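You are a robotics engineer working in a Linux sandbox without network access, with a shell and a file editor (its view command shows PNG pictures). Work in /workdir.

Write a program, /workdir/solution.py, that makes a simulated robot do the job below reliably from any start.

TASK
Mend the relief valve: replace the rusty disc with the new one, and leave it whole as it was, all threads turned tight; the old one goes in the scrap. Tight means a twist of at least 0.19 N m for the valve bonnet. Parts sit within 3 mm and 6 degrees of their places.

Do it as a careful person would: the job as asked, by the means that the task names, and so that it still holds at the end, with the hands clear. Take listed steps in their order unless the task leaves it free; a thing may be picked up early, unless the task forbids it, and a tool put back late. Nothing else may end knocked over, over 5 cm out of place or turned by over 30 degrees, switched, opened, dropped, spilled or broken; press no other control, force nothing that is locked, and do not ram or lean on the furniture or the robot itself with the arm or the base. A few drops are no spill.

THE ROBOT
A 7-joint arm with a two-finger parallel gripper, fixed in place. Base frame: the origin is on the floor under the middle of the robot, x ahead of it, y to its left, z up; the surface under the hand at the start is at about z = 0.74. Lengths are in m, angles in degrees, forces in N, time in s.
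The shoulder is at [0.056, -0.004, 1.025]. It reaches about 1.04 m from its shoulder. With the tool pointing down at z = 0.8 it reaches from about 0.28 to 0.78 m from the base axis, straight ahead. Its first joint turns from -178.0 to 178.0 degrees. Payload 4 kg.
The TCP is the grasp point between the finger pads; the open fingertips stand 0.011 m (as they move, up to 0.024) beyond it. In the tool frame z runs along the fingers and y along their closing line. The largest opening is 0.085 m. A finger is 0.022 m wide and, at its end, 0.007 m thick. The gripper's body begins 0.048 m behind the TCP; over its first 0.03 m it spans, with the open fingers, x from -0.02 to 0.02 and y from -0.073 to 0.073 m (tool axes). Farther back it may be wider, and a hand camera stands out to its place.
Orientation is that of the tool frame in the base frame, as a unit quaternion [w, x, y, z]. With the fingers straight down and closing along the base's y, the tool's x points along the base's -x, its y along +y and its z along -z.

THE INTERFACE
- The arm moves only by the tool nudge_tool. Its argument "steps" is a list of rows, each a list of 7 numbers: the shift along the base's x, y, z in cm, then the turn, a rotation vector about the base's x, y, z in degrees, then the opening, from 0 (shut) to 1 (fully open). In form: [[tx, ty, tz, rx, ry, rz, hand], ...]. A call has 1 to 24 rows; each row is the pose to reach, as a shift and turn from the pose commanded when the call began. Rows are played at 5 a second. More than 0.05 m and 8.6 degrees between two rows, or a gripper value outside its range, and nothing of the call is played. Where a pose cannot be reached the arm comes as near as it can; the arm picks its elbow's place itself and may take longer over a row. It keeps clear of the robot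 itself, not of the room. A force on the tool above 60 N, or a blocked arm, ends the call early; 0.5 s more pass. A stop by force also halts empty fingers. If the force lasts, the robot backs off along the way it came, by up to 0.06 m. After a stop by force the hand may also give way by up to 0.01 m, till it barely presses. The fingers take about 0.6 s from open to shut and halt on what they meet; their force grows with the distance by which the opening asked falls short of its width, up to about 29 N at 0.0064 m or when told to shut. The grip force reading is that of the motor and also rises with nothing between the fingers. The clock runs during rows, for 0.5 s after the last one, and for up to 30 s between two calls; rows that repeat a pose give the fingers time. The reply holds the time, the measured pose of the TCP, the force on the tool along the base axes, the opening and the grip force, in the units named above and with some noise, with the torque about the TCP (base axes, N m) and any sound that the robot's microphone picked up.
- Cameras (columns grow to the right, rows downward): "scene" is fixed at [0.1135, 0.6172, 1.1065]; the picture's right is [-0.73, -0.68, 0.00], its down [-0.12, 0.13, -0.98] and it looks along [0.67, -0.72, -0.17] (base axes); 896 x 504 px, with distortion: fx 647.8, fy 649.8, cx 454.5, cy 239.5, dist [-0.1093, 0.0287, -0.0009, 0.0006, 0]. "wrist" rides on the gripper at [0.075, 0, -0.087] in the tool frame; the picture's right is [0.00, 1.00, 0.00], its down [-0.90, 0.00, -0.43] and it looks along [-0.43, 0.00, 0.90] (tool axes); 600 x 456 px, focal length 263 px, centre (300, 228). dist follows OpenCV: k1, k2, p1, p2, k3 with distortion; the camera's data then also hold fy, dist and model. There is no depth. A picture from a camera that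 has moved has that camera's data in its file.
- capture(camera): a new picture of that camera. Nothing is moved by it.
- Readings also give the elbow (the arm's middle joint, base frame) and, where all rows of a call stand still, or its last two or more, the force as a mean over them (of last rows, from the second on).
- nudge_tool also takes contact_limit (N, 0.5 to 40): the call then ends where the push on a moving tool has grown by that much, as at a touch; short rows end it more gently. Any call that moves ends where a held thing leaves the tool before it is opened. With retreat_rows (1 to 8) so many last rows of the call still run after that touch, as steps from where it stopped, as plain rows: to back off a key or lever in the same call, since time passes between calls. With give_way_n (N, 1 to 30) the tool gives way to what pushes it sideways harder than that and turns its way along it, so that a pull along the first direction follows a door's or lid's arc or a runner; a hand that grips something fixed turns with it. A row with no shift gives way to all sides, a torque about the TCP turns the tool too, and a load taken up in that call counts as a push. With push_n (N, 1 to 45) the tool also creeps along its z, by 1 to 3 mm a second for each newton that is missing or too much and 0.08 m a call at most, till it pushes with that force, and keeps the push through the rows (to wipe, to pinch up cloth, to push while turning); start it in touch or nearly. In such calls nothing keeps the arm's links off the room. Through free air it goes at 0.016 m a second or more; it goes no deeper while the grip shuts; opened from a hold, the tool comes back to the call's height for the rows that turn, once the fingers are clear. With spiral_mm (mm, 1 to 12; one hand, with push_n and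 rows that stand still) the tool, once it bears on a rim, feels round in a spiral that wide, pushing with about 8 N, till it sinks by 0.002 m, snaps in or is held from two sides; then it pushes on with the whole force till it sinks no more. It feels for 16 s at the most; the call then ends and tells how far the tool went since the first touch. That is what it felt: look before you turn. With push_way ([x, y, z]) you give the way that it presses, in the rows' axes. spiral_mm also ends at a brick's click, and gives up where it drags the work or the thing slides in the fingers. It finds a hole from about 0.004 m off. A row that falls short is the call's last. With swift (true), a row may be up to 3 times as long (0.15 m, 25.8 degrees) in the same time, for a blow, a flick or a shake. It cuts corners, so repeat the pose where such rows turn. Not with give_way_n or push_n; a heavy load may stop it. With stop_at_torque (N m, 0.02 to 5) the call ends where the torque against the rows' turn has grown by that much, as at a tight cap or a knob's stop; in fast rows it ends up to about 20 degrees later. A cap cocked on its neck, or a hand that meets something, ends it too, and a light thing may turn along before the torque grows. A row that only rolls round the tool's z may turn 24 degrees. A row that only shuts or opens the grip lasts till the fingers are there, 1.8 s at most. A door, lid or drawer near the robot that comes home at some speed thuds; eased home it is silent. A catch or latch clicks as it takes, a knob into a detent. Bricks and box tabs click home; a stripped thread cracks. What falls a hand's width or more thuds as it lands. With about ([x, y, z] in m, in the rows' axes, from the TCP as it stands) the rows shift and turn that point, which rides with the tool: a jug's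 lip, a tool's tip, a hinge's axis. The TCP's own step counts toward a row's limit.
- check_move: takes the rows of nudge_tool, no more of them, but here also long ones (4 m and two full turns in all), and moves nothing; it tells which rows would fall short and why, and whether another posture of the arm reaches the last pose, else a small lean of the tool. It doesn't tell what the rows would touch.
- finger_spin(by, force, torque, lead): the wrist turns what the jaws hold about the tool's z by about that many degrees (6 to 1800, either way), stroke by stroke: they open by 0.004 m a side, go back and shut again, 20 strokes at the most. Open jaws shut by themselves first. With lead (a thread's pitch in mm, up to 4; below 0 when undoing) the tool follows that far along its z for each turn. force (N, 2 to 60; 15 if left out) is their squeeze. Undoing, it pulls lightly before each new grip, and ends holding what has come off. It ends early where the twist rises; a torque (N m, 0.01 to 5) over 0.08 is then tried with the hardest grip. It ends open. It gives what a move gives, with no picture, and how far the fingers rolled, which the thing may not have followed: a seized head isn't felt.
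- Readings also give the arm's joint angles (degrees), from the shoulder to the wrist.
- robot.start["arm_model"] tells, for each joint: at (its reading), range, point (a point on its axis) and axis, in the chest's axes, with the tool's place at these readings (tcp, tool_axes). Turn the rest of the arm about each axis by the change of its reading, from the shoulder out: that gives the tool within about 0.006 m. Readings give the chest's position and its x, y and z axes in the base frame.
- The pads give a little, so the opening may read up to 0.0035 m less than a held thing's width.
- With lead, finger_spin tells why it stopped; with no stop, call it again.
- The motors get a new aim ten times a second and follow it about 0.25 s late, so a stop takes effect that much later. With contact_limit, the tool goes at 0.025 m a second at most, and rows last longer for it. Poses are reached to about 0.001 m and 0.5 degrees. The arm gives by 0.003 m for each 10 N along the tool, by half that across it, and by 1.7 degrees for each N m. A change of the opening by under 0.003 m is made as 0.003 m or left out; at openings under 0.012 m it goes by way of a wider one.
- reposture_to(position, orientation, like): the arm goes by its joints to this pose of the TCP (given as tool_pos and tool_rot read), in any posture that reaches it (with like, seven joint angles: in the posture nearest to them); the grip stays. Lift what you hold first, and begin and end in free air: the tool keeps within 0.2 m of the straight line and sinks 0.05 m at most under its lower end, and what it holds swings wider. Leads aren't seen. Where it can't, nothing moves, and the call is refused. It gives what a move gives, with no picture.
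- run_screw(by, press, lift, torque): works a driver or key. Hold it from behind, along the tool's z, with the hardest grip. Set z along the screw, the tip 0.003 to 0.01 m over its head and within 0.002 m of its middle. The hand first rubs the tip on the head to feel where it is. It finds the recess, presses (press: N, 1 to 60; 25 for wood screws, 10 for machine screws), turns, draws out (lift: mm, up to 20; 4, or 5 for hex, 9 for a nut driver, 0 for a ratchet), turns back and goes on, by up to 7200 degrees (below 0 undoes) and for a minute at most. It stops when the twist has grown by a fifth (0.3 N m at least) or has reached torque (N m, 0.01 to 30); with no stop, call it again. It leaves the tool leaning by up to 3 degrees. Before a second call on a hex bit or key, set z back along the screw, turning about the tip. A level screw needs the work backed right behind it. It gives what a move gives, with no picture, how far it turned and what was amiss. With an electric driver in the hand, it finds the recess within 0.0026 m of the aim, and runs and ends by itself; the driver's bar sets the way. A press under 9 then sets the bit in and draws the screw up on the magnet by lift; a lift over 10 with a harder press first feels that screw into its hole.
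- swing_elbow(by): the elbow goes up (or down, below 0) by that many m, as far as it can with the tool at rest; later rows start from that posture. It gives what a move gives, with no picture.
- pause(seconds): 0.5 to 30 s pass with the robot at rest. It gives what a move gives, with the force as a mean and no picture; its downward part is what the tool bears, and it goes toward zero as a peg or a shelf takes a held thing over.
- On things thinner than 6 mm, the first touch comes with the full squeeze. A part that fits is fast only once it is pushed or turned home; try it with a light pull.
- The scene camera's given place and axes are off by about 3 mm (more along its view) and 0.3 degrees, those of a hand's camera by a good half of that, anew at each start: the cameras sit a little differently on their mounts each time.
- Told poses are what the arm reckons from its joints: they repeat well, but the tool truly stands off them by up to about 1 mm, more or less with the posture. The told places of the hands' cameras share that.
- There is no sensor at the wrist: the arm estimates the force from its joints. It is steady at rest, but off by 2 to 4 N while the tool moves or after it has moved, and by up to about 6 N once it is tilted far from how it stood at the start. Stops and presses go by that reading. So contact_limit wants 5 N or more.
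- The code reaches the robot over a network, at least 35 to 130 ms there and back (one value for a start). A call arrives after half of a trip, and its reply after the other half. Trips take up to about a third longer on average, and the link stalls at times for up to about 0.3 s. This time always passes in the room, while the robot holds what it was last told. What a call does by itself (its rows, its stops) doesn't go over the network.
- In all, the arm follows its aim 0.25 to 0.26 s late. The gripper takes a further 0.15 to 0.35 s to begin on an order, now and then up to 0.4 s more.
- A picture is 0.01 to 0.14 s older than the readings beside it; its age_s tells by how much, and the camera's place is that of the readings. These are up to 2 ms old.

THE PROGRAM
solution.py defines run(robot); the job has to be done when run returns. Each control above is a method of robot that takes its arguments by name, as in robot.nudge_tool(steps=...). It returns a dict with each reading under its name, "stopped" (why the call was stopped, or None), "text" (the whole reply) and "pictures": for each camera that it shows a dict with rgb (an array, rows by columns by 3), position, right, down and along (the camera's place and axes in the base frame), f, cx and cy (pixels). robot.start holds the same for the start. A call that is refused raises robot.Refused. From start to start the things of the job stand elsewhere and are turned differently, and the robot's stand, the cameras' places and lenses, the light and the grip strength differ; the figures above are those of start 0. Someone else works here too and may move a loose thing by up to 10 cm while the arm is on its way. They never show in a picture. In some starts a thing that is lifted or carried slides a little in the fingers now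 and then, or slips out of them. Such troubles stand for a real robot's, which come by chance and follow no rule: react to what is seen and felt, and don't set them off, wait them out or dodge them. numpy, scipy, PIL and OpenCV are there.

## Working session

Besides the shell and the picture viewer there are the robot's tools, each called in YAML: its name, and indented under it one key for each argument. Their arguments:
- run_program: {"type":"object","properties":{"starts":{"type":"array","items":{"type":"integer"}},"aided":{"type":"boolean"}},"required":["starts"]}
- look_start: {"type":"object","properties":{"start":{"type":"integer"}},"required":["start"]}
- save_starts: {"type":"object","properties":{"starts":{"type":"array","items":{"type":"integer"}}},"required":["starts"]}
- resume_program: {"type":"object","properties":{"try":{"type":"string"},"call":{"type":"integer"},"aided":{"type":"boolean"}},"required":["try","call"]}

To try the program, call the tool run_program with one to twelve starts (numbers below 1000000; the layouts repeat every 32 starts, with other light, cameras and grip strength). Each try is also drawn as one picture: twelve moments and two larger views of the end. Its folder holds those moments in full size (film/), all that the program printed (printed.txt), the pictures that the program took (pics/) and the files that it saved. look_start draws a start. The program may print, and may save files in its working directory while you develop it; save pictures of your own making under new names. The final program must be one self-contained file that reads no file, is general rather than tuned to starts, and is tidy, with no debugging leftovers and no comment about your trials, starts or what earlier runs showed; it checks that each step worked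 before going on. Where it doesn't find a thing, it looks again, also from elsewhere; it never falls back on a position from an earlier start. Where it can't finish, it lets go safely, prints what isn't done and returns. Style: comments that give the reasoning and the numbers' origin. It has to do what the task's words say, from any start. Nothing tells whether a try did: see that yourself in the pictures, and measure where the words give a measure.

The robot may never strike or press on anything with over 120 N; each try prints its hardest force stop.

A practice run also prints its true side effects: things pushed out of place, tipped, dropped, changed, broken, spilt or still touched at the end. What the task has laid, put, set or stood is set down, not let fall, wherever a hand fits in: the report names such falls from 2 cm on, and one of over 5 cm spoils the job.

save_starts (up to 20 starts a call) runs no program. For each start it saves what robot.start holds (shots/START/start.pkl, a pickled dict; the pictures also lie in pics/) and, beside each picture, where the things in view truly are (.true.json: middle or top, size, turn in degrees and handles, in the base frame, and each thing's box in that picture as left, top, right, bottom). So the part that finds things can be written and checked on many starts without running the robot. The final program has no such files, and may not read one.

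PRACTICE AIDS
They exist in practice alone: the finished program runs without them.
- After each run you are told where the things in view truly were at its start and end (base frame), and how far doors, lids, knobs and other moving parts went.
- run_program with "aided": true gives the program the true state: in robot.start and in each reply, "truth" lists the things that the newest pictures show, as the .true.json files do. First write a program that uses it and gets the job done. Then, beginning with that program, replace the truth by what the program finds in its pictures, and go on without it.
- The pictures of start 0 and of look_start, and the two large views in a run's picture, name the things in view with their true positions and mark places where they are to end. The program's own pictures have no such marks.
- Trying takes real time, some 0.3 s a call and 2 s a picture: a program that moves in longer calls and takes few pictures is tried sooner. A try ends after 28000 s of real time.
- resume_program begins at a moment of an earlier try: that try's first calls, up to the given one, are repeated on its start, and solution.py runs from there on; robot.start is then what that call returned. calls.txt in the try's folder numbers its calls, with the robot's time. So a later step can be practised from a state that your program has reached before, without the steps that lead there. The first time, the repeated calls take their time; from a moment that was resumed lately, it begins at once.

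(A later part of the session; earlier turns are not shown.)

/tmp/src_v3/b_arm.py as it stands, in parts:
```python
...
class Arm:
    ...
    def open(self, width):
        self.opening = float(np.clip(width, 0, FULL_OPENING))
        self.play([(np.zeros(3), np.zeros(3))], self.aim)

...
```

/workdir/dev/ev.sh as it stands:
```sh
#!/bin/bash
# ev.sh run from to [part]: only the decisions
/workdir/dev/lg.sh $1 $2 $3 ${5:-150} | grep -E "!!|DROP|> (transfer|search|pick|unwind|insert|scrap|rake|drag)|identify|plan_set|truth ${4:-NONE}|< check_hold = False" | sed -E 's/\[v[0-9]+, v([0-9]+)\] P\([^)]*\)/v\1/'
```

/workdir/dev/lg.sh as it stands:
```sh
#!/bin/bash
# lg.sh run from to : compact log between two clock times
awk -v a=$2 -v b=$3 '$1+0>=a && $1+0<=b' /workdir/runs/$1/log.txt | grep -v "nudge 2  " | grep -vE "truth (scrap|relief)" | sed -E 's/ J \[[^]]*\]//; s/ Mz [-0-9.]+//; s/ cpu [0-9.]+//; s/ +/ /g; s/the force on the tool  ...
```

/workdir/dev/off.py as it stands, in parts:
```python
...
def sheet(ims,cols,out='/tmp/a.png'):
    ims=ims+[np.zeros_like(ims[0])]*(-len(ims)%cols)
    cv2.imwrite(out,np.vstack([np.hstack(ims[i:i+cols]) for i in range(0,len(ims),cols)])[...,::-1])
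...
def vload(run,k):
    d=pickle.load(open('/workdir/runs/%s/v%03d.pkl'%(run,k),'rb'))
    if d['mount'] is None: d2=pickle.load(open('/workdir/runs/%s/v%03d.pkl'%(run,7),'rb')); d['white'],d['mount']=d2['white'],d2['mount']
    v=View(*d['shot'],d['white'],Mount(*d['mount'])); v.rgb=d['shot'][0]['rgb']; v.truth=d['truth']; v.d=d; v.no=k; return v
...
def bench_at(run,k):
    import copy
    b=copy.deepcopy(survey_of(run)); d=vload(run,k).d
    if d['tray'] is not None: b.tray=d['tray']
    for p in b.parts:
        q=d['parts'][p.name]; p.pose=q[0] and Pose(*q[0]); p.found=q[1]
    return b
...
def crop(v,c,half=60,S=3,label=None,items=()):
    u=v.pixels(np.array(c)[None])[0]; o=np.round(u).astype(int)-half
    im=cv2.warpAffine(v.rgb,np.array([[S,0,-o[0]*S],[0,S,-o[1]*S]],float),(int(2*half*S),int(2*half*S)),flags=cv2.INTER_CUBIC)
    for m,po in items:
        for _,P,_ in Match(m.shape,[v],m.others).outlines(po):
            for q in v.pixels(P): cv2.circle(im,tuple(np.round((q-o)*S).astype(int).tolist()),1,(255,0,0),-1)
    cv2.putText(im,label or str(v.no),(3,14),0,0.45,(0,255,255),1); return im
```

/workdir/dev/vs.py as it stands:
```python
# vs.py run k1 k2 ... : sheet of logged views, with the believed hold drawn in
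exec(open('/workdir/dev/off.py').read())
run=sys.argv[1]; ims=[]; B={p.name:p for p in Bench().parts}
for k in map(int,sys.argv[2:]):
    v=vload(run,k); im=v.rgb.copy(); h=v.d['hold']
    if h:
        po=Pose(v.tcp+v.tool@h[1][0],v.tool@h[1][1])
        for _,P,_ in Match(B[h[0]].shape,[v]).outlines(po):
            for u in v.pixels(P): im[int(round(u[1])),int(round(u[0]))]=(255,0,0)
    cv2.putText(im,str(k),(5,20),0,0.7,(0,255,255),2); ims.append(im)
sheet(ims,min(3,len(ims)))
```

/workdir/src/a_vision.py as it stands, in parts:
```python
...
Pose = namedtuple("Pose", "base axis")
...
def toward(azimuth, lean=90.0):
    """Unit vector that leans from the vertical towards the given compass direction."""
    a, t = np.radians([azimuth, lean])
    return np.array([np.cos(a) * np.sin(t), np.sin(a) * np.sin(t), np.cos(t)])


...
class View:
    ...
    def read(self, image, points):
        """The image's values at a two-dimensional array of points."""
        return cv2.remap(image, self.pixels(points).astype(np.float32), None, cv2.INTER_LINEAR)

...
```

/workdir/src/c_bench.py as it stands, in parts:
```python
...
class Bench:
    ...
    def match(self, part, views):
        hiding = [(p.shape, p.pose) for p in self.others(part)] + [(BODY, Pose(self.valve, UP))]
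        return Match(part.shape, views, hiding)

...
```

View /tmp/b.png

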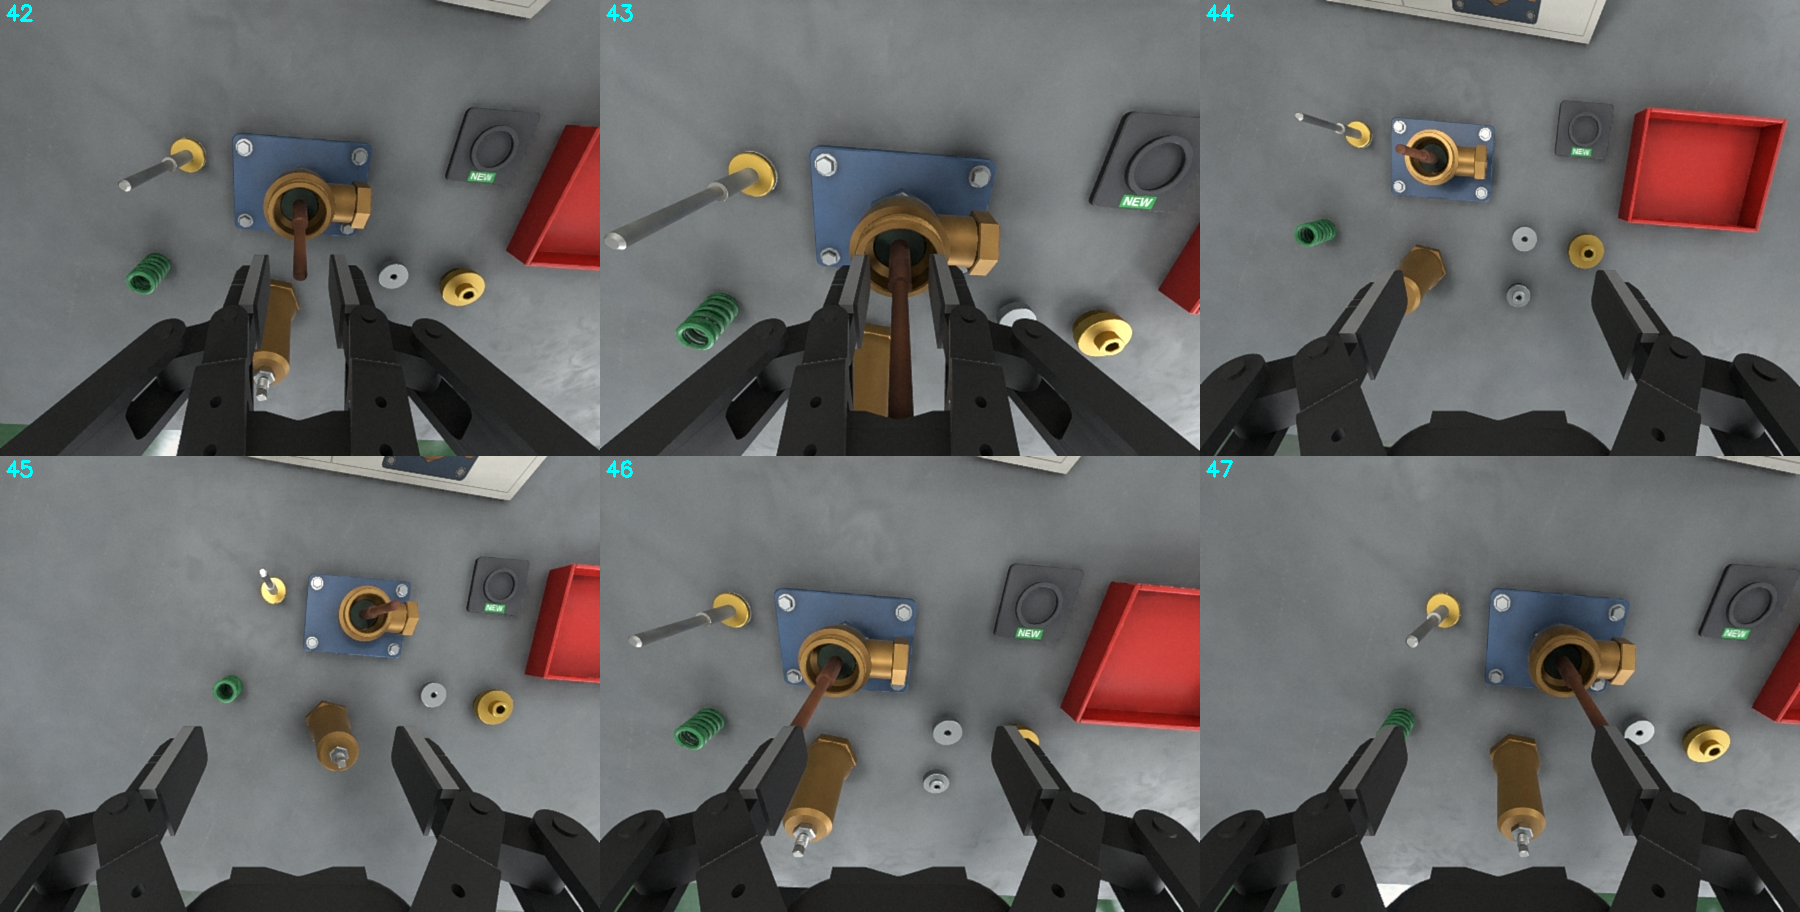

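View /tmp/a.png

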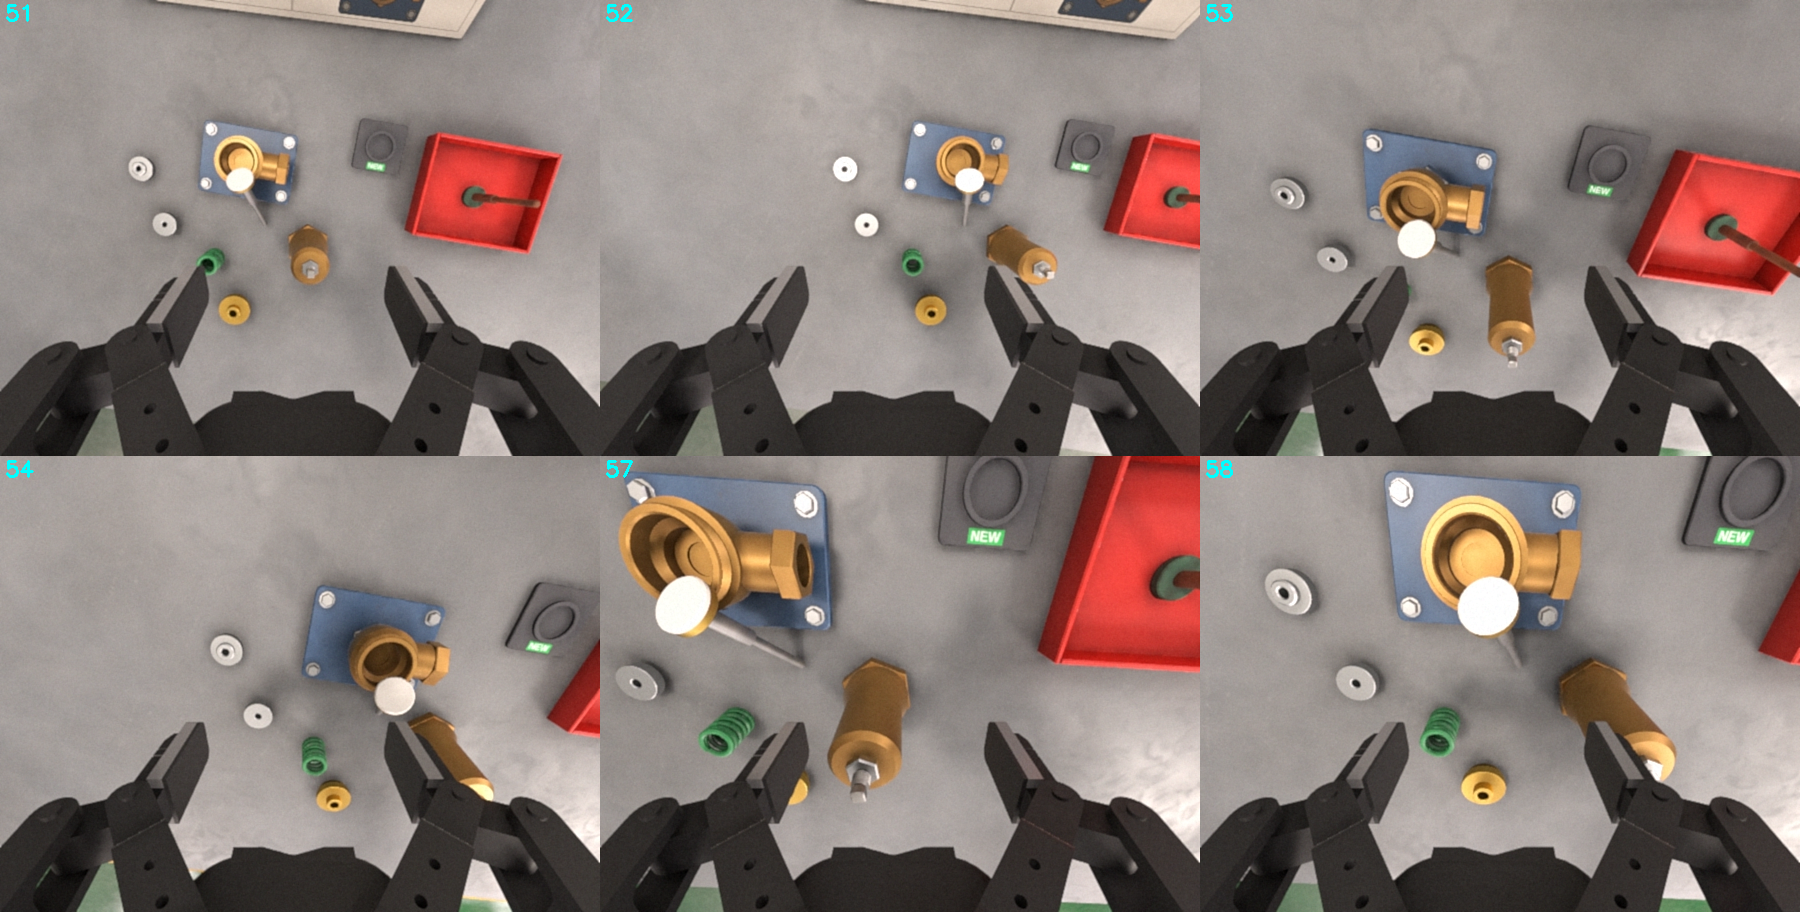

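```bash
cd /workdir && dev/ev.sh 017_start28 240 470 "spring plate" | cut -c1-160 | head -50; echo;  dev/ev.sh 017_start28 690 1200 "rusty" | cut -c1-160 | head -70
```

```text
 243.9 DROP lower spring plate [0.6799 0.1487 0.9207]
 243.9 !! Upset lift_clear DROP lower spring plate
 243.9 > recover DROP lower spring plate
 247.8 > search lower spring plate
 252.6 truth spring plate [0.68, 0.15, 0.835] 0
 266.2 < identify lower spring plate v36 = P([0.5108 0.0809 0.7558] lean 90.0 az 56)
 266.2 > transfer lower spring plate table
 266.2 > rake lower spring plate
 282.9 !! Upset transfer RAKED lower spring plate
 286.9 > search lower spring plate
 306.5 < identify lower spring plate v40 = P([0.516 0.1049 0.7749] lean 90.0 az -161)
 306.5 > transfer lower spring plate table
 308.9 > pick lower spring plate G(yaw 19 tilt 6 pinch [0. 0. 9.9] spare 22)
 315.2 !! Upset approach the lower spring plate is not where it was
 319.3 > search lower spring plate
 336.2 < identify lower spring plate v45 = P([0.5159 0.1054 0.774 ] lean 90.0 az -162)
 336.2 > transfer lower spring plate table
 336.2 > pick lower spring plate G(yaw 18 tilt 6 pinch [0. 0. 9.9] spare 22)
 343.8 !! Upset approach the lower spring plate is not where it was
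 347.7 > search lower spring plate
 367.0 < identify lower spring plate v50 = P([0.5139 0.1057 0.7704] lean 90.0 az -166)
 367.0 > transfer lower spring plate table
 367.0 > rake lower spring plate
 385.2 !! OutOfReach rake a pose is out of reach
 389.1 > unwind
 397.7 > search lower spring plate
 416.9 < identify lower spring plate v54 = None
 428.6 < identify lower spring plate v56 = None
 440.1 < identify lower spring plate v58 = None
 457.1 < identify lower spring plate v60 = None

 694.3 DROP rusty disc [0.6828 0.0315 0.9481]
 694.3 !! Upset travel DROP rusty disc
 694.3 > recover DROP rusty disc
 698.2 > search rusty disc
 703.6 truth rusty disc [0.793, -0.032, 0.75] 97
 716.4 < identify rusty disc v106 = P([0.8 0.0175 0.753 ] lean 96.5 az -100)
 716.4 > transfer rusty disc table
 716.4 > rake rusty disc
 738.0 !! Upset transfer RAKED rusty disc
 741.9 > search rusty disc
 748.5 truth rusty disc [0.769, -0.005, 0.749] 97
 760.6 < identify rusty disc v110 = P([0.7681 0.0449 0.7554] lean 96.5 az -90)
 760.6 > transfer rusty disc table
 760.6 > rake rusty disc
 778.9 !! Upset transfer the rusty disc can't be gripped where it lies
 783.2 > search rusty disc
 789.3 truth rusty disc [0.765, -0.005, 0.749] 97
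 801.5 < identify rusty disc v114 = P([0.7629 0.0455 0.7554] lean 96.5 az -88)
 801.5 > transfer rusty disc table
 801.5 > rake rusty disc
 818.8 !! Upset transfer the rusty disc can't be gripped where it lies
 823.1 > search rusty disc
 842.2 < identify rusty disc v118 = P([0.7639 0.0446 0.7528] lean 96.5 az -90)
 842.2 > transfer rusty disc table
 842.2 > rake rusty disc
 861.0 !! Upset transfer the rusty disc can't be gripped where it lies
 864.9 > search rusty disc
 872.0 truth rusty disc [0.768, -0.005, 0.749] 97
 884.1 < identify rusty disc v122 = None
 899.1 < identify rusty disc v124 = None
 929.8 < identify rusty disc v128 = None
 949.8 < identify rusty disc v130 = None
 979.6 < identify rusty disc v134 = None
 993.6 < identify rusty disc v136 = None
1010.6 !! OutOfReach travel a pose is out of reach
1014.2 > unwind
1017.0 > search rusty disc
1036.3 < identify rusty disc v142 = None
1056.7 < identify rusty disc v144 = None
1115.6 < identify rusty disc v152 = None
1129.7 < identify rusty disc v154 = None
1152.5 < identify rusty disc v156 = None
1166.6 < identify rusty disc v158 = P([0.8416 0.1756 0.7578] lean 96.5 az -100)
1166.6 > transfer rusty disc table
1166.6 > rake rusty disc
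1166.6 !! OutOfReach rake the rusty disc is out of reach
1174.9 > unwind
1177.2 > search rusty disc
```

```bash
cd /workdir && dev/lg.sh 017_start28 243 268 190 | grep -E "cand|ident|fit|truth"; dev/ev.sh 017_start28 457 700 "NONE" | cut -c1-160 | head -40; python3 dev/vs.py 017_start28 33 34 35 36 39 40 ; cp /tmp/a.png /tmp/b.png; python3 dev/vs.py 017_start28 103 104 109 110 121 122
```

```text
 252.6 truth spring plate [0.68, 0.15, 0.835] 0
 256.3 candidate S(P([0.4988 0.1013 0.754 ] lean 180.0 az 0) e0.26 c0.65 n103 m0.4)
 266.2 fit [v35, v36] S(P([0.5108 0.0809 0.7558] lean 90.0 az 56) e0.18 c0.94 n112 m-0.2) moved [-0.1 0.5 -0. ]
 266.2 < identify lower spring plate [v35, v36] P([0.4988 0.1013 0.754 ] lean 180.0 az 0) = P([0.5108 0.0809 0.7558] lean 90.0 az 56)
 457.1 < identify lower spring plate v60 = None
 470.7 < identify lower spring plate v62 = None
 481.1 < identify lower spring plate v64 = None
 500.1 < identify lower spring plate v68 = None
 510.9 < identify lower spring plate v70 = None
 510.9 < identify lower spring plate [] P([0.2488 0.0138 0.74 ] lean 0.0 az 0) = None
 522.9 < identify lower spring plate v72 = None
 536.2 < identify lower spring plate v74 = None
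 555.9 < identify lower spring plate v78 = None
 566.9 < identify lower spring plate v80 = None
 575.6 < identify lower spring plate v82 = P([0.6774 0.1483 0.8273] lean 6.7 az 28)
 575.6 > search bonnet
 592.4 < identify bonnet v86 = P([0.5748 0.128 0.74 ] lean 0.0 az 30)
 592.4 > transfer lower spring plate table
 599.1 > pick lower spring plate G(yaw 28 tilt 0 pinch [ 0. 0. 19.6] spare 22)
 620.0 < plan_set_aside = H([0.548 0.0001 0.7647] 0 6.5)
 634.4 > transfer spindle guide table
 634.4 > pick spindle guide G(yaw 14 tilt 0 pinch [ 0. 0. 20.2] spare 22)
 655.2 < plan_set_aside = H([0.51 0.2501 0.7816] 29 -0.0)
 669.8 > transfer rusty disc tray
 669.8 > pick rusty disc G(yaw 14 tilt 0 pinch [0. 0. 6.2] spare 22)
 687.4 > scrap
 694.3 DROP rusty disc [0.6828 0.0315 0.9481]
 694.3 !! Upset travel DROP rusty disc
 694.3 > recover DROP rusty disc
 698.2 > search rusty disc
```

View /tmp/b.png

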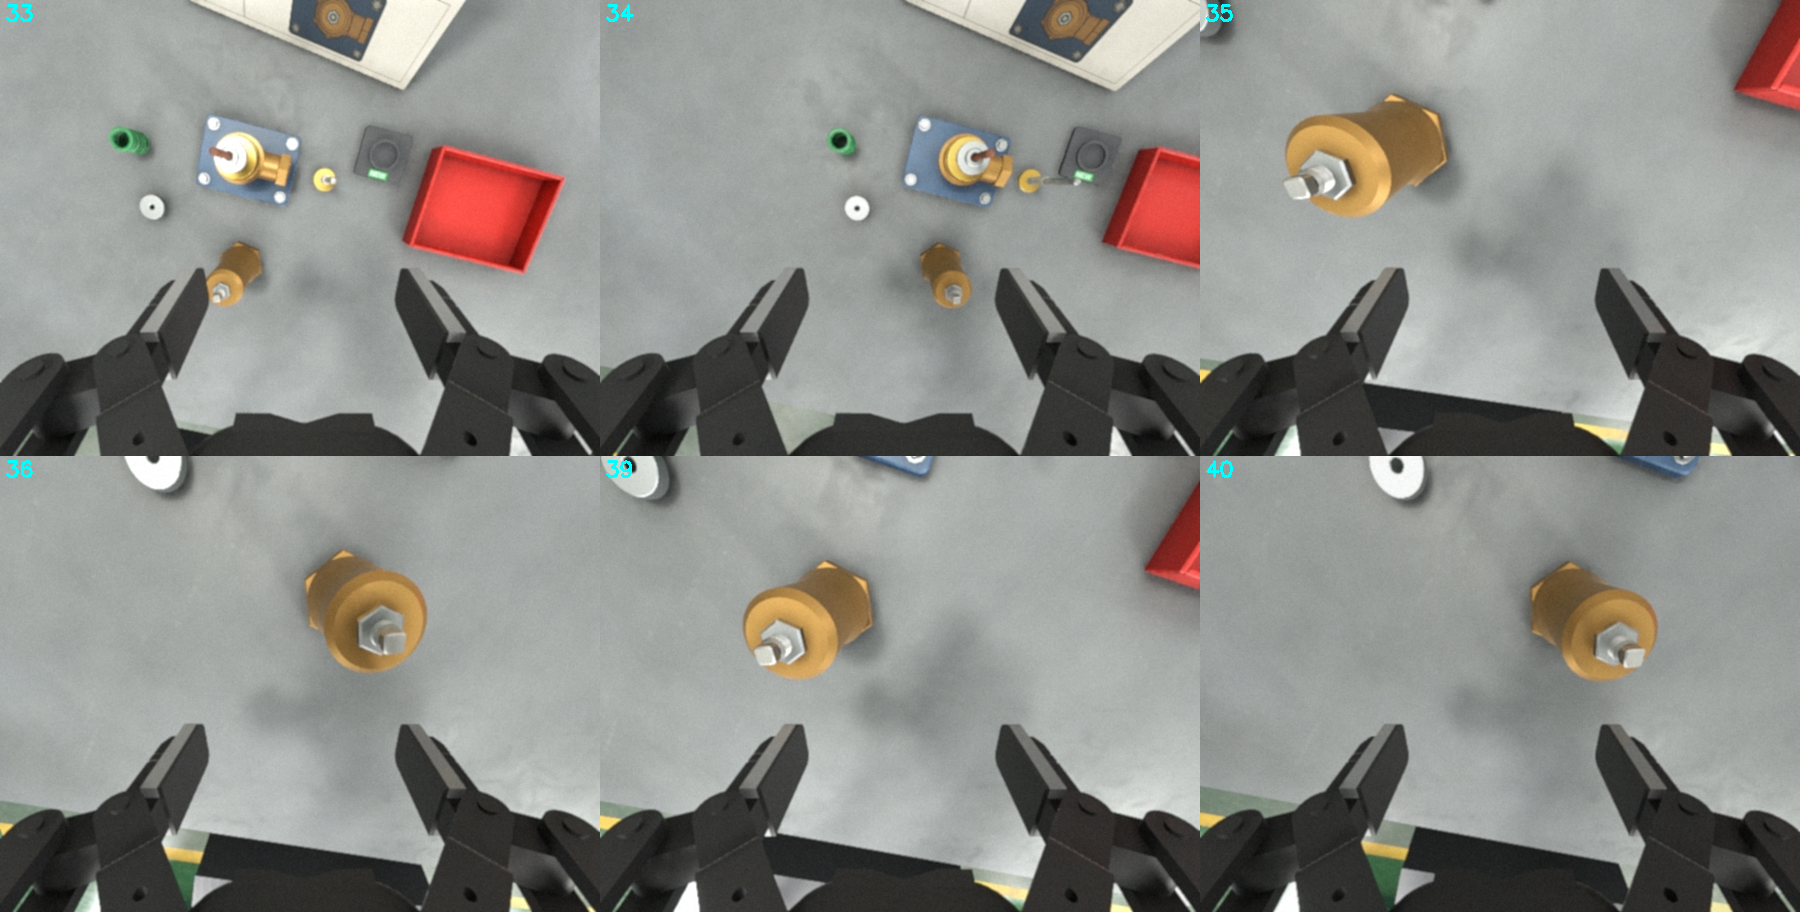

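View /tmp/a.png

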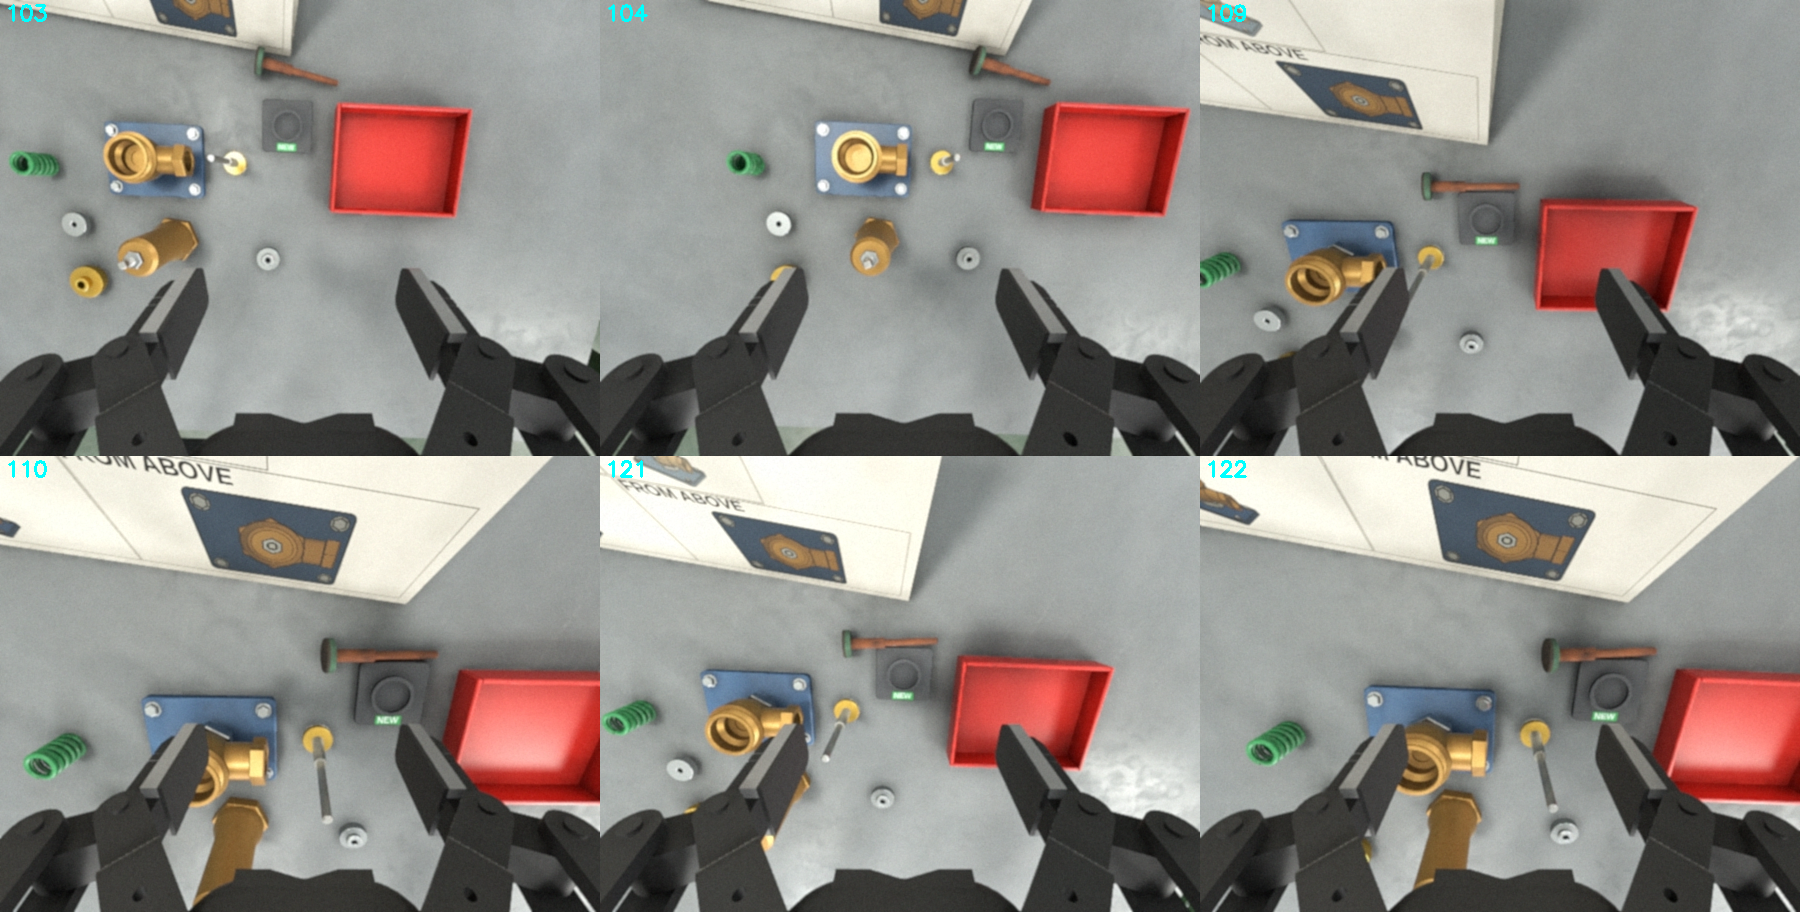

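```bash
cd /workdir && dev/ev.sh 017_start30 130 340 "valve bonnet" | cut -c1-150 | head -40; dev/lg.sh 017_start30 200 272 | grep -E "fit|view"; dev/ev.sh 017_start30 440 640 "spring plate" | cut -c1-150 | head -50
```

```text
 130.8 truth valve bonnet [0.68, 0.15, 0.955] 0
 130.8 < plan_set_aside = H([0.58 0.25 0.8191] 26 -0.0)
 133.8 DROP bonnet [0.6299 0.1996 0.958 ]
 133.8 !! Upset travel DROP bonnet
 133.8 > recover DROP bonnet
 137.5 > search bonnet
 142.1 truth valve bonnet [0.531, 0.289, 0.764] 95
 154.5 < identify bonnet v16 = P([0.5705 0.2448 0.769 ] lean 94.0 az 132)
 154.5 > transfer bonnet table
 154.5 > rake bonnet
 174.1 !! Upset transfer RAKED bonnet
 177.9 > search bonnet
 184.8 truth valve bonnet [0.521, 0.268, 0.764] 95
 198.7 < identify bonnet v20 = P([0.5789 0.2552 0.769 ] lean 94.0 az 168)
 198.7 > transfer bonnet table
 198.7 > pick bonnet G(yaw -12 tilt 48 pinch [0. 0. 4.2] spare 22)
 221.8 truth valve bonnet [0.528, 0.266, 0.765] 95
 221.8 !! Upset pick the bonnet is not where it was
 226.4 > search bonnet
 232.6 truth valve bonnet [0.528, 0.264, 0.764] 95
 246.4 < identify bonnet v27 = P([0.585 0.2503 0.769 ] lean 94.0 az 167)
 246.4 > transfer bonnet table
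 246.4 > pick bonnet G(yaw -13 tilt 48 pinch [0. 0. 4.2] spare 22)
 269.1 truth valve bonnet [0.535, 0.263, 0.764] 95
 269.1 !! Upset pick the bonnet is not where it was
 273.8 > search bonnet
 280.8 truth valve bonnet [0.535, 0.262, 0.764] 95
 296.5 < identify bonnet v34 = P([0.5916 0.2484 0.769 ] lean 94.0 az 166)
 296.5 > transfer bonnet table
 296.5 > pick bonnet G(yaw -14 tilt 48 pinch [0. 0. 4.2] spare 22)
 320.2 truth valve bonnet [0.542, 0.261, 0.765] 95
 324.5 truth valve bonnet [0.541, 0.261, 0.795] 95
 324.5 < check_hold = False
 328.3 truth valve bonnet [0.541, 0.261, 0.8] 95
 328.3 < plan_set_aside = H([0.5584 0.2536 0.7964] 117 -40.7)
 338.4 truth valve bonnet [0.56, 0.25, 0.842] 6
 338.4 < check_hold = False
 211.9 view 21 [0.5323 0.2647 0.8313] w 0.0651
 211.9 fit [v21] S(P([0.5776 0.2556 0.769 ] lean 94.0 az 168) e0.46 c0.99 n179 m3.4) moved [-0.1 0.4 -0. ]
 217.1 view 22 [0.531 0.2651 0.771 ] w 0.0651
 217.1 fit [v22] S(P([0.5813 0.2547 0.7689] lean 94.0 az 168) e0.42 c0.96 n263 m3.5) moved [ 0.1 -0.3 -0. ]
 221.8 view 23 [0.5338 0.2649 0.7679] w 0.0429
 221.8 fit [v23] S(P([0.584 0.2541 0.7689] lean 94.0 az 168) e0.32 c1.00 n263 m1.9) moved [-0.3 0.1 0. ]
 232.6 view 24 [0.5104 0.1686 1.0001] w 0.0853
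 235.4 view 25 [0.4424 0.2912 0.9999] w 0.0853
 240.8 view 26 [0.5661 0.2199 0.8753] w 0.0853
 246.4 view 27 [0.5173 0.3076 0.8753] w 0.0853
 246.4 fit [v26, v27] S(P([0.585 0.2503 0.769 ] lean 94.0 az 167) e0.54 c0.96 n397 m6.4) moved [ 0.2 0.4 -0. ]
 259.4 view 28 [0.5383 0.2612 0.8313] w 0.0651
 259.4 fit [v28] S(P([0.5839 0.2515 0.769 ] lean 94.0 az 167) e0.49 c1.00 n178 m3.8) moved [ 0. 0.6 -0. ]
 264.6 view 29 [0.5374 0.2623 0.7714] w 0.0651
 264.6 fit [v29] S(P([0.588 0.2503 0.7689] lean 94.0 az 167) e0.43 c0.96 n262 m3.6) moved [-0.1 0. -0. ]
 269.1 view 30 [0.5417 0.2613 0.7676] w 0.0429
 269.1 fit [v30] S(P([0.5911 0.2493 0.7689] lean 94.0 az 166) e0.32 c1.00 n263 m1.9) moved [ 0.1 -0.3 -0. ]
 454.2 DROP lower spring plate [0.6802 0.1499 0.9217]
 454.2 !! Upset lift_clear DROP lower spring plate
 454.2 > recover DROP lower spring plate
 457.7 > search lower spring plate
 474.3 < identify lower spring plate v65 = P([0.5422 0.2146 0.7615] lean 90.0 az 59)
 474.3 > transfer lower spring plate table
 474.3 > rake lower spring plate
 474.3 !! OutOfReach rake the lower spring plate is out of reach
 478.9 > unwind
 480.4 > search lower spring plate
 496.4 < identify lower spring plate v69 = P([0.538 0.2173 0.7622] lean 96.5 az 58)
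 496.4 > transfer lower spring plate table
 496.4 > pick lower spring plate G(yaw 58 tilt 15 pinch [ 0. 0. 10.9] spare 22)
 503.5 !! Upset approach the lower spring plate is not where it was
 507.4 > search lower spring plate
 525.6 < identify lower spring plate v74 = P([0.538 0.2172 0.7615] lean 96.1 az 57)
 525.6 > transfer lower spring plate table
 525.6 > rake lower spring plate
 525.6 !! OutOfReach rake the lower spring plate is out of reach
 530.4 > unwind
 532.8 > search lower spring plate
 547.7 < identify lower spring plate v78 = P([0.5392 0.2208 0.7744] lean 90.0 az -147)
 547.7 > transfer lower spring plate table
 547.7 > pick lower spring plate G(yaw 33 tilt 39 pinch [ 8. 0. 20.3] spare 22)
 555.7 !! Upset approach the lower spring plate is not where it was
 560.4 > search lower spring plate
 576.3 < identify lower spring plate v83 = None
 586.1 < identify lower spring plate v85 = P([0.6801 0.1504 0.828 ] lean 0.0 az 29)
 586.1 > transfer lower spring plate table
 586.1 > pick lower spring plate G(yaw 14 tilt 0 pinch [ 0. 0. 19.6] spare 22)
 599.8 truth spring plate [0.68, 0.151, 0.835] 1
 604.1 truth spring plate [0.68, 0.15, 0.903] 1
 604.1 < plan_set_aside = H([0.6796 0.3 0.7647] 161 -0.3)
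 614.0 truth spring plate [0.68, 0.3, 0.787] 1
 622.2 truth spring plate [0.679, 0.3, 0.747] 0
 622.2 > transfer spindle guide table
 624.2 > pick spindle guide G(yaw 14 tilt 0 pinch [ 0. 0. 20.2] spare 22)
```

```bash
cd /workdir && dev/ev.sh 017_start27 950 1260 "valve bonnet" | cut -c1-150 | head -50; dev/lg.sh 017_start27 1040 1115 | grep -E "fit|view"; dev/ev.sh 017_start25 640 735 "spring plate" | cut -c1-150 | head -30
```

```text
 953.0 !! Upset transfer RAKED bonnet
 956.6 > search bonnet
 962.8 truth valve bonnet [0.698, -0.089, 0.77] 87
 975.0 < identify bonnet v153 = P([ 0.6521 -0.0501 0.7668] lean 87.3 az -39)
 975.0 > transfer bonnet table
 975.0 > pick bonnet G(yaw -39 tilt 0 pinch [0. 0. 4.2] spare 22)
 999.2 truth valve bonnet [0.696, -0.087, 0.793] 87
 999.2 < check_hold = False
1003.1 truth valve bonnet [0.697, -0.088, 0.805] 87
1003.1 < plan_set_aside = H([ 0.6394 -0.0944 0.7857] -99 -6.5)
1010.0 truth valve bonnet [0.638, -0.106, 0.809] 93
1017.5 > search bonnet
1025.1 truth valve bonnet [0.637, -0.106, 0.764] 95
1038.8 < identify bonnet v163 = P([ 0.6464 -0.0472 0.769 ] lean 94.0 az -99)
1038.8 > transfer bonnet table
1038.8 > pick bonnet G(yaw 81 tilt 39 pinch [0. 0. 4.2] spare 22)
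1064.1 truth valve bonnet [0.637, -0.102, 0.765] 95
1064.1 !! Upset pick the bonnet is not where it was
1068.8 > search bonnet
1076.4 truth valve bonnet [0.64, -0.102, 0.764] 95
1088.2 < identify bonnet v170 = P([ 0.6501 -0.0427 0.769 ] lean 94.0 az -100)
1088.2 > transfer bonnet table
1088.2 > pick bonnet G(yaw 80 tilt 39 pinch [0. 0. 4.2] spare 22)
1112.2 truth valve bonnet [0.641, -0.096, 0.765] 95
1112.2 !! Upset pick the bonnet is not where it was
1116.8 > search bonnet
1124.9 truth valve bonnet [0.642, -0.096, 0.764] 95
1137.2 < identify bonnet v177 = P([ 0.6519 -0.0369 0.767 ] lean 94.0 az -100)
1137.2 > transfer bonnet table
1137.2 > rake bonnet
1157.1 !! Upset transfer the bonnet can't be gripped where it lies
1160.9 > search bonnet
1167.0 truth valve bonnet [0.63, -0.095, 0.764] 95
1179.5 < identify bonnet v181 = None
1210.2 < identify bonnet v185 = None
1240.1 < identify bonnet v189 = None
1053.1 view 164 [ 0.6386 -0.0937 0.8335] w 0.0653
1053.1 fit [v164] S(P([ 0.6453 -0.0478 0.769 ] lean 94.0 az -99) e0.50 c0.97 n220 m4.3) moved [-0.5 -0.1 -0. ]
1058.7 view 165 [ 0.6386 -0.0948 0.7726] w 0.0653
1058.7 fit [v165] S(P([ 0.6457 -0.0442 0.769 ] lean 94.0 az -99) e0.47 c0.98 n251 m4.2) moved [-0.1 0.1 -0. ]
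1064.1 view 166 [ 0.6385 -0.0917 0.7693] w 0.0428
1064.1 fit [v166] S(P([ 0.6463 -0.0431 0.769 ] lean 94.0 az -99) e0.32 c1.00 n243 m1.9) moved [ 0.4 -0.1 -0. ]
1076.4 view 167 [ 0.5589 -0.1475 1.0005] w 0.0853
1079.2 view 168 [ 0.5803 -0.0094 1.0012] w 0.0853
1084.9 view 169 [ 0.6361 -0.138 0.8762] w 0.0853
1088.2 view 170 [ 0.6511 -0.0388 0.8858] w 0.0853
1088.2 fit [v169, v170] S(P([ 0.6501 -0.0427 0.769 ] lean 94.0 az -100) e0.51 c0.93 n423 m6.0) moved [-0. -0.1 0. ]
1102.6 view 171 [ 0.6422 -0.0897 0.8327] w 0.0653
1102.6 fit [v171] S(P([ 0.6502 -0.0425 0.769 ] lean 94.0 az -100) e0.47 c0.97 n227 m3.9) moved [ 0.1 0.1 -0. ]
1107.8 view 172 [ 0.6425 -0.0897 0.7715] w 0.0653
1107.8 fit [v172] S(P([ 0.6506 -0.0397 0.769 ] lean 94.0 az -100) e0.47 c0.96 n252 m4.2) moved [-0.3 -0.2 -0. ]
1112.2 view 173 [ 0.6421 -0.0863 0.7692] w 0.0428
1112.2 fit [v173] S(P([ 0.6506 -0.0374 0.769 ] lean 94.0 az -100) e0.32 c1.00 n246 m1.9) moved [ 0.5 -0.2 -0. ]
 654.8 < identify lower spring plate v104 = P([0.5129 0.1619 0.7558] lean 90.0 az 152)
 654.8 > transfer lower spring plate table
 657.9 > pick lower spring plate G(yaw -28 tilt 39 pinch [ 8. 0. 20.3] spare 22)
 677.1 < check_hold = False
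 679.7 < check_hold = False
 682.3 < check_hold = False
 682.3 < plan_set_aside = H([0.5016 0.1423 0.8223] 65 33.3)
 697.4 !! Upset set_down the part met nothing where it should bear
 700.0 < plan_set_aside = H([0.5016 0.1423 0.8223] 65 33.3)
 710.5 !! Upset set_down the part met nothing where it should bear
 713.1 < plan_set_aside = H([0.5016 0.1423 0.8223] 65 33.3)
 723.6 !! Upset set_down the part met nothing where it should bear
 726.2 < plan_set_aside = H([0.5016 0.1423 0.8223] 65 33.3)
 733.5 DROP lower spring plate [0.5019 0.1422 0.8273]
 733.5 !! Upset set_down DROP lower spring plate
 733.5 > recover DROP lower spring plate
```

```bash
cd /workdir && dev/lg.sh 017_start25 657 700 | grep -E "fit|view|truth|check"; cat > /tmp/t12.py <<'E'
exec(open('/workdir/dev/off.py').read())
ims=[]
run='017_start30'
for k,po in ((21,(0.5776,0.2556,0.769)),(22,(0.5813,0.2547,0.769)),(23,(0.584,0.2541,0.769))):
    v=vload(run,k); b=bench_at(run,k); M=b.match(b.bonnet,[v]); P=Pose(np.array(po),toward(168,94))
    ims.append(cv2.resize(crop(v,P.base+0.05*P.axis,120,2.5,items=[(M,P)]),(600,600)))
run='017_start25'
for k in (107,108,110):
    v=vload(run,k); b=bench_at(run,k); p=b.stack[1]; M=b.match(p,[v]); h=v.d['hold']
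    P=Pose(v.tcp+v.tool@h[1][0],v.tool@h[1][1]) if h else p.pose
    ims.append(cv2.resize(crop(v,v.tcp+v.tool@[0,0,0.02],100,3,items=[(M,P)]),(600,600)))
sheet(ims,3)
E
python3 /tmp/t12.py
```

```text
 665.4 view 105 [0.4911 0.1733 0.8087] w 0.0541
 665.4 fit [v105] S(P([0.5134 0.1623 0.7558] lean 90.0 az 153) e0.38 c1.00 n114 m1.9) moved [-0.1 -0.2 0. ]
 669.5 view 106 [0.4922 0.1738 0.769 ] w 0.0541
 669.5 fit [v106] S(P([0.5135 0.162 0.7558] lean 90.0 az 154) e0.38 c1.00 n147 m2.1) moved [ 0. -0.2 0. ]
 673.6 view 107 [0.4922 0.1738 0.7663] w 0.0320
 673.6 fit [v107] S(P([0.514 0.1625 0.7558] lean 90.0 az 153) e0.41 c1.00 n145 m2.5) moved [0.3 0.6 0. ]
 676.0 > check_hold
 677.1 view 108 [0.4917 0.1736 0.7959] w 0.0320
 677.1 fit [v108] S(P([0.5136 0.1623 0.7854] lean 90.0 az 153) e0.25 c1.00 n144 m0.6) moved [ 0. -0. 0.]
 677.1 < check_hold = False
 678.6 > check_hold
 679.7 view 109 [0.4916 0.1736 0.8031] w 0.0320
 679.7 fit [v109] S(P([0.5135 0.1623 0.7926] lean 90.0 az 153) e0.25 c1.00 n144 m0.6) moved [ 0. -0. 0.]
 679.7 < check_hold = False
 681.3 > check_hold
 682.3 view 110 [0.4916 0.1736 0.8031] w 0.0320
 682.3 fit [v110] S(P([0.5134 0.1623 0.7926] lean 90.0 az 153) e0.25 c1.00 n144 m0.6) moved [ 0. -0. 0.]
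 682.3 < check_hold = False
 689.5 > check_hold
 690.5 view 111 [0.5017 0.1423 0.8622] w 0.0320
 690.5 fit [v111] S(P([0.5125 0.1649 0.7957] lean 90.0 az -114) e0.40 c1.00 n128 m2.2) moved [ 0.2 -0.1 -0. ]
 690.5 < check_hold = True
 698.9 > check_hold
 700.0 view 112 [0.5013 0.1422 0.8521] w 0.0320
 700.0 fit [v112] S(P([0.5123 0.1647 0.7856] lean 90.0 az -114) e0.39 c1.00 n128 m2.1) moved [ 0.4 -0.2 -0. ]
 700.0 < check_hold = True
```

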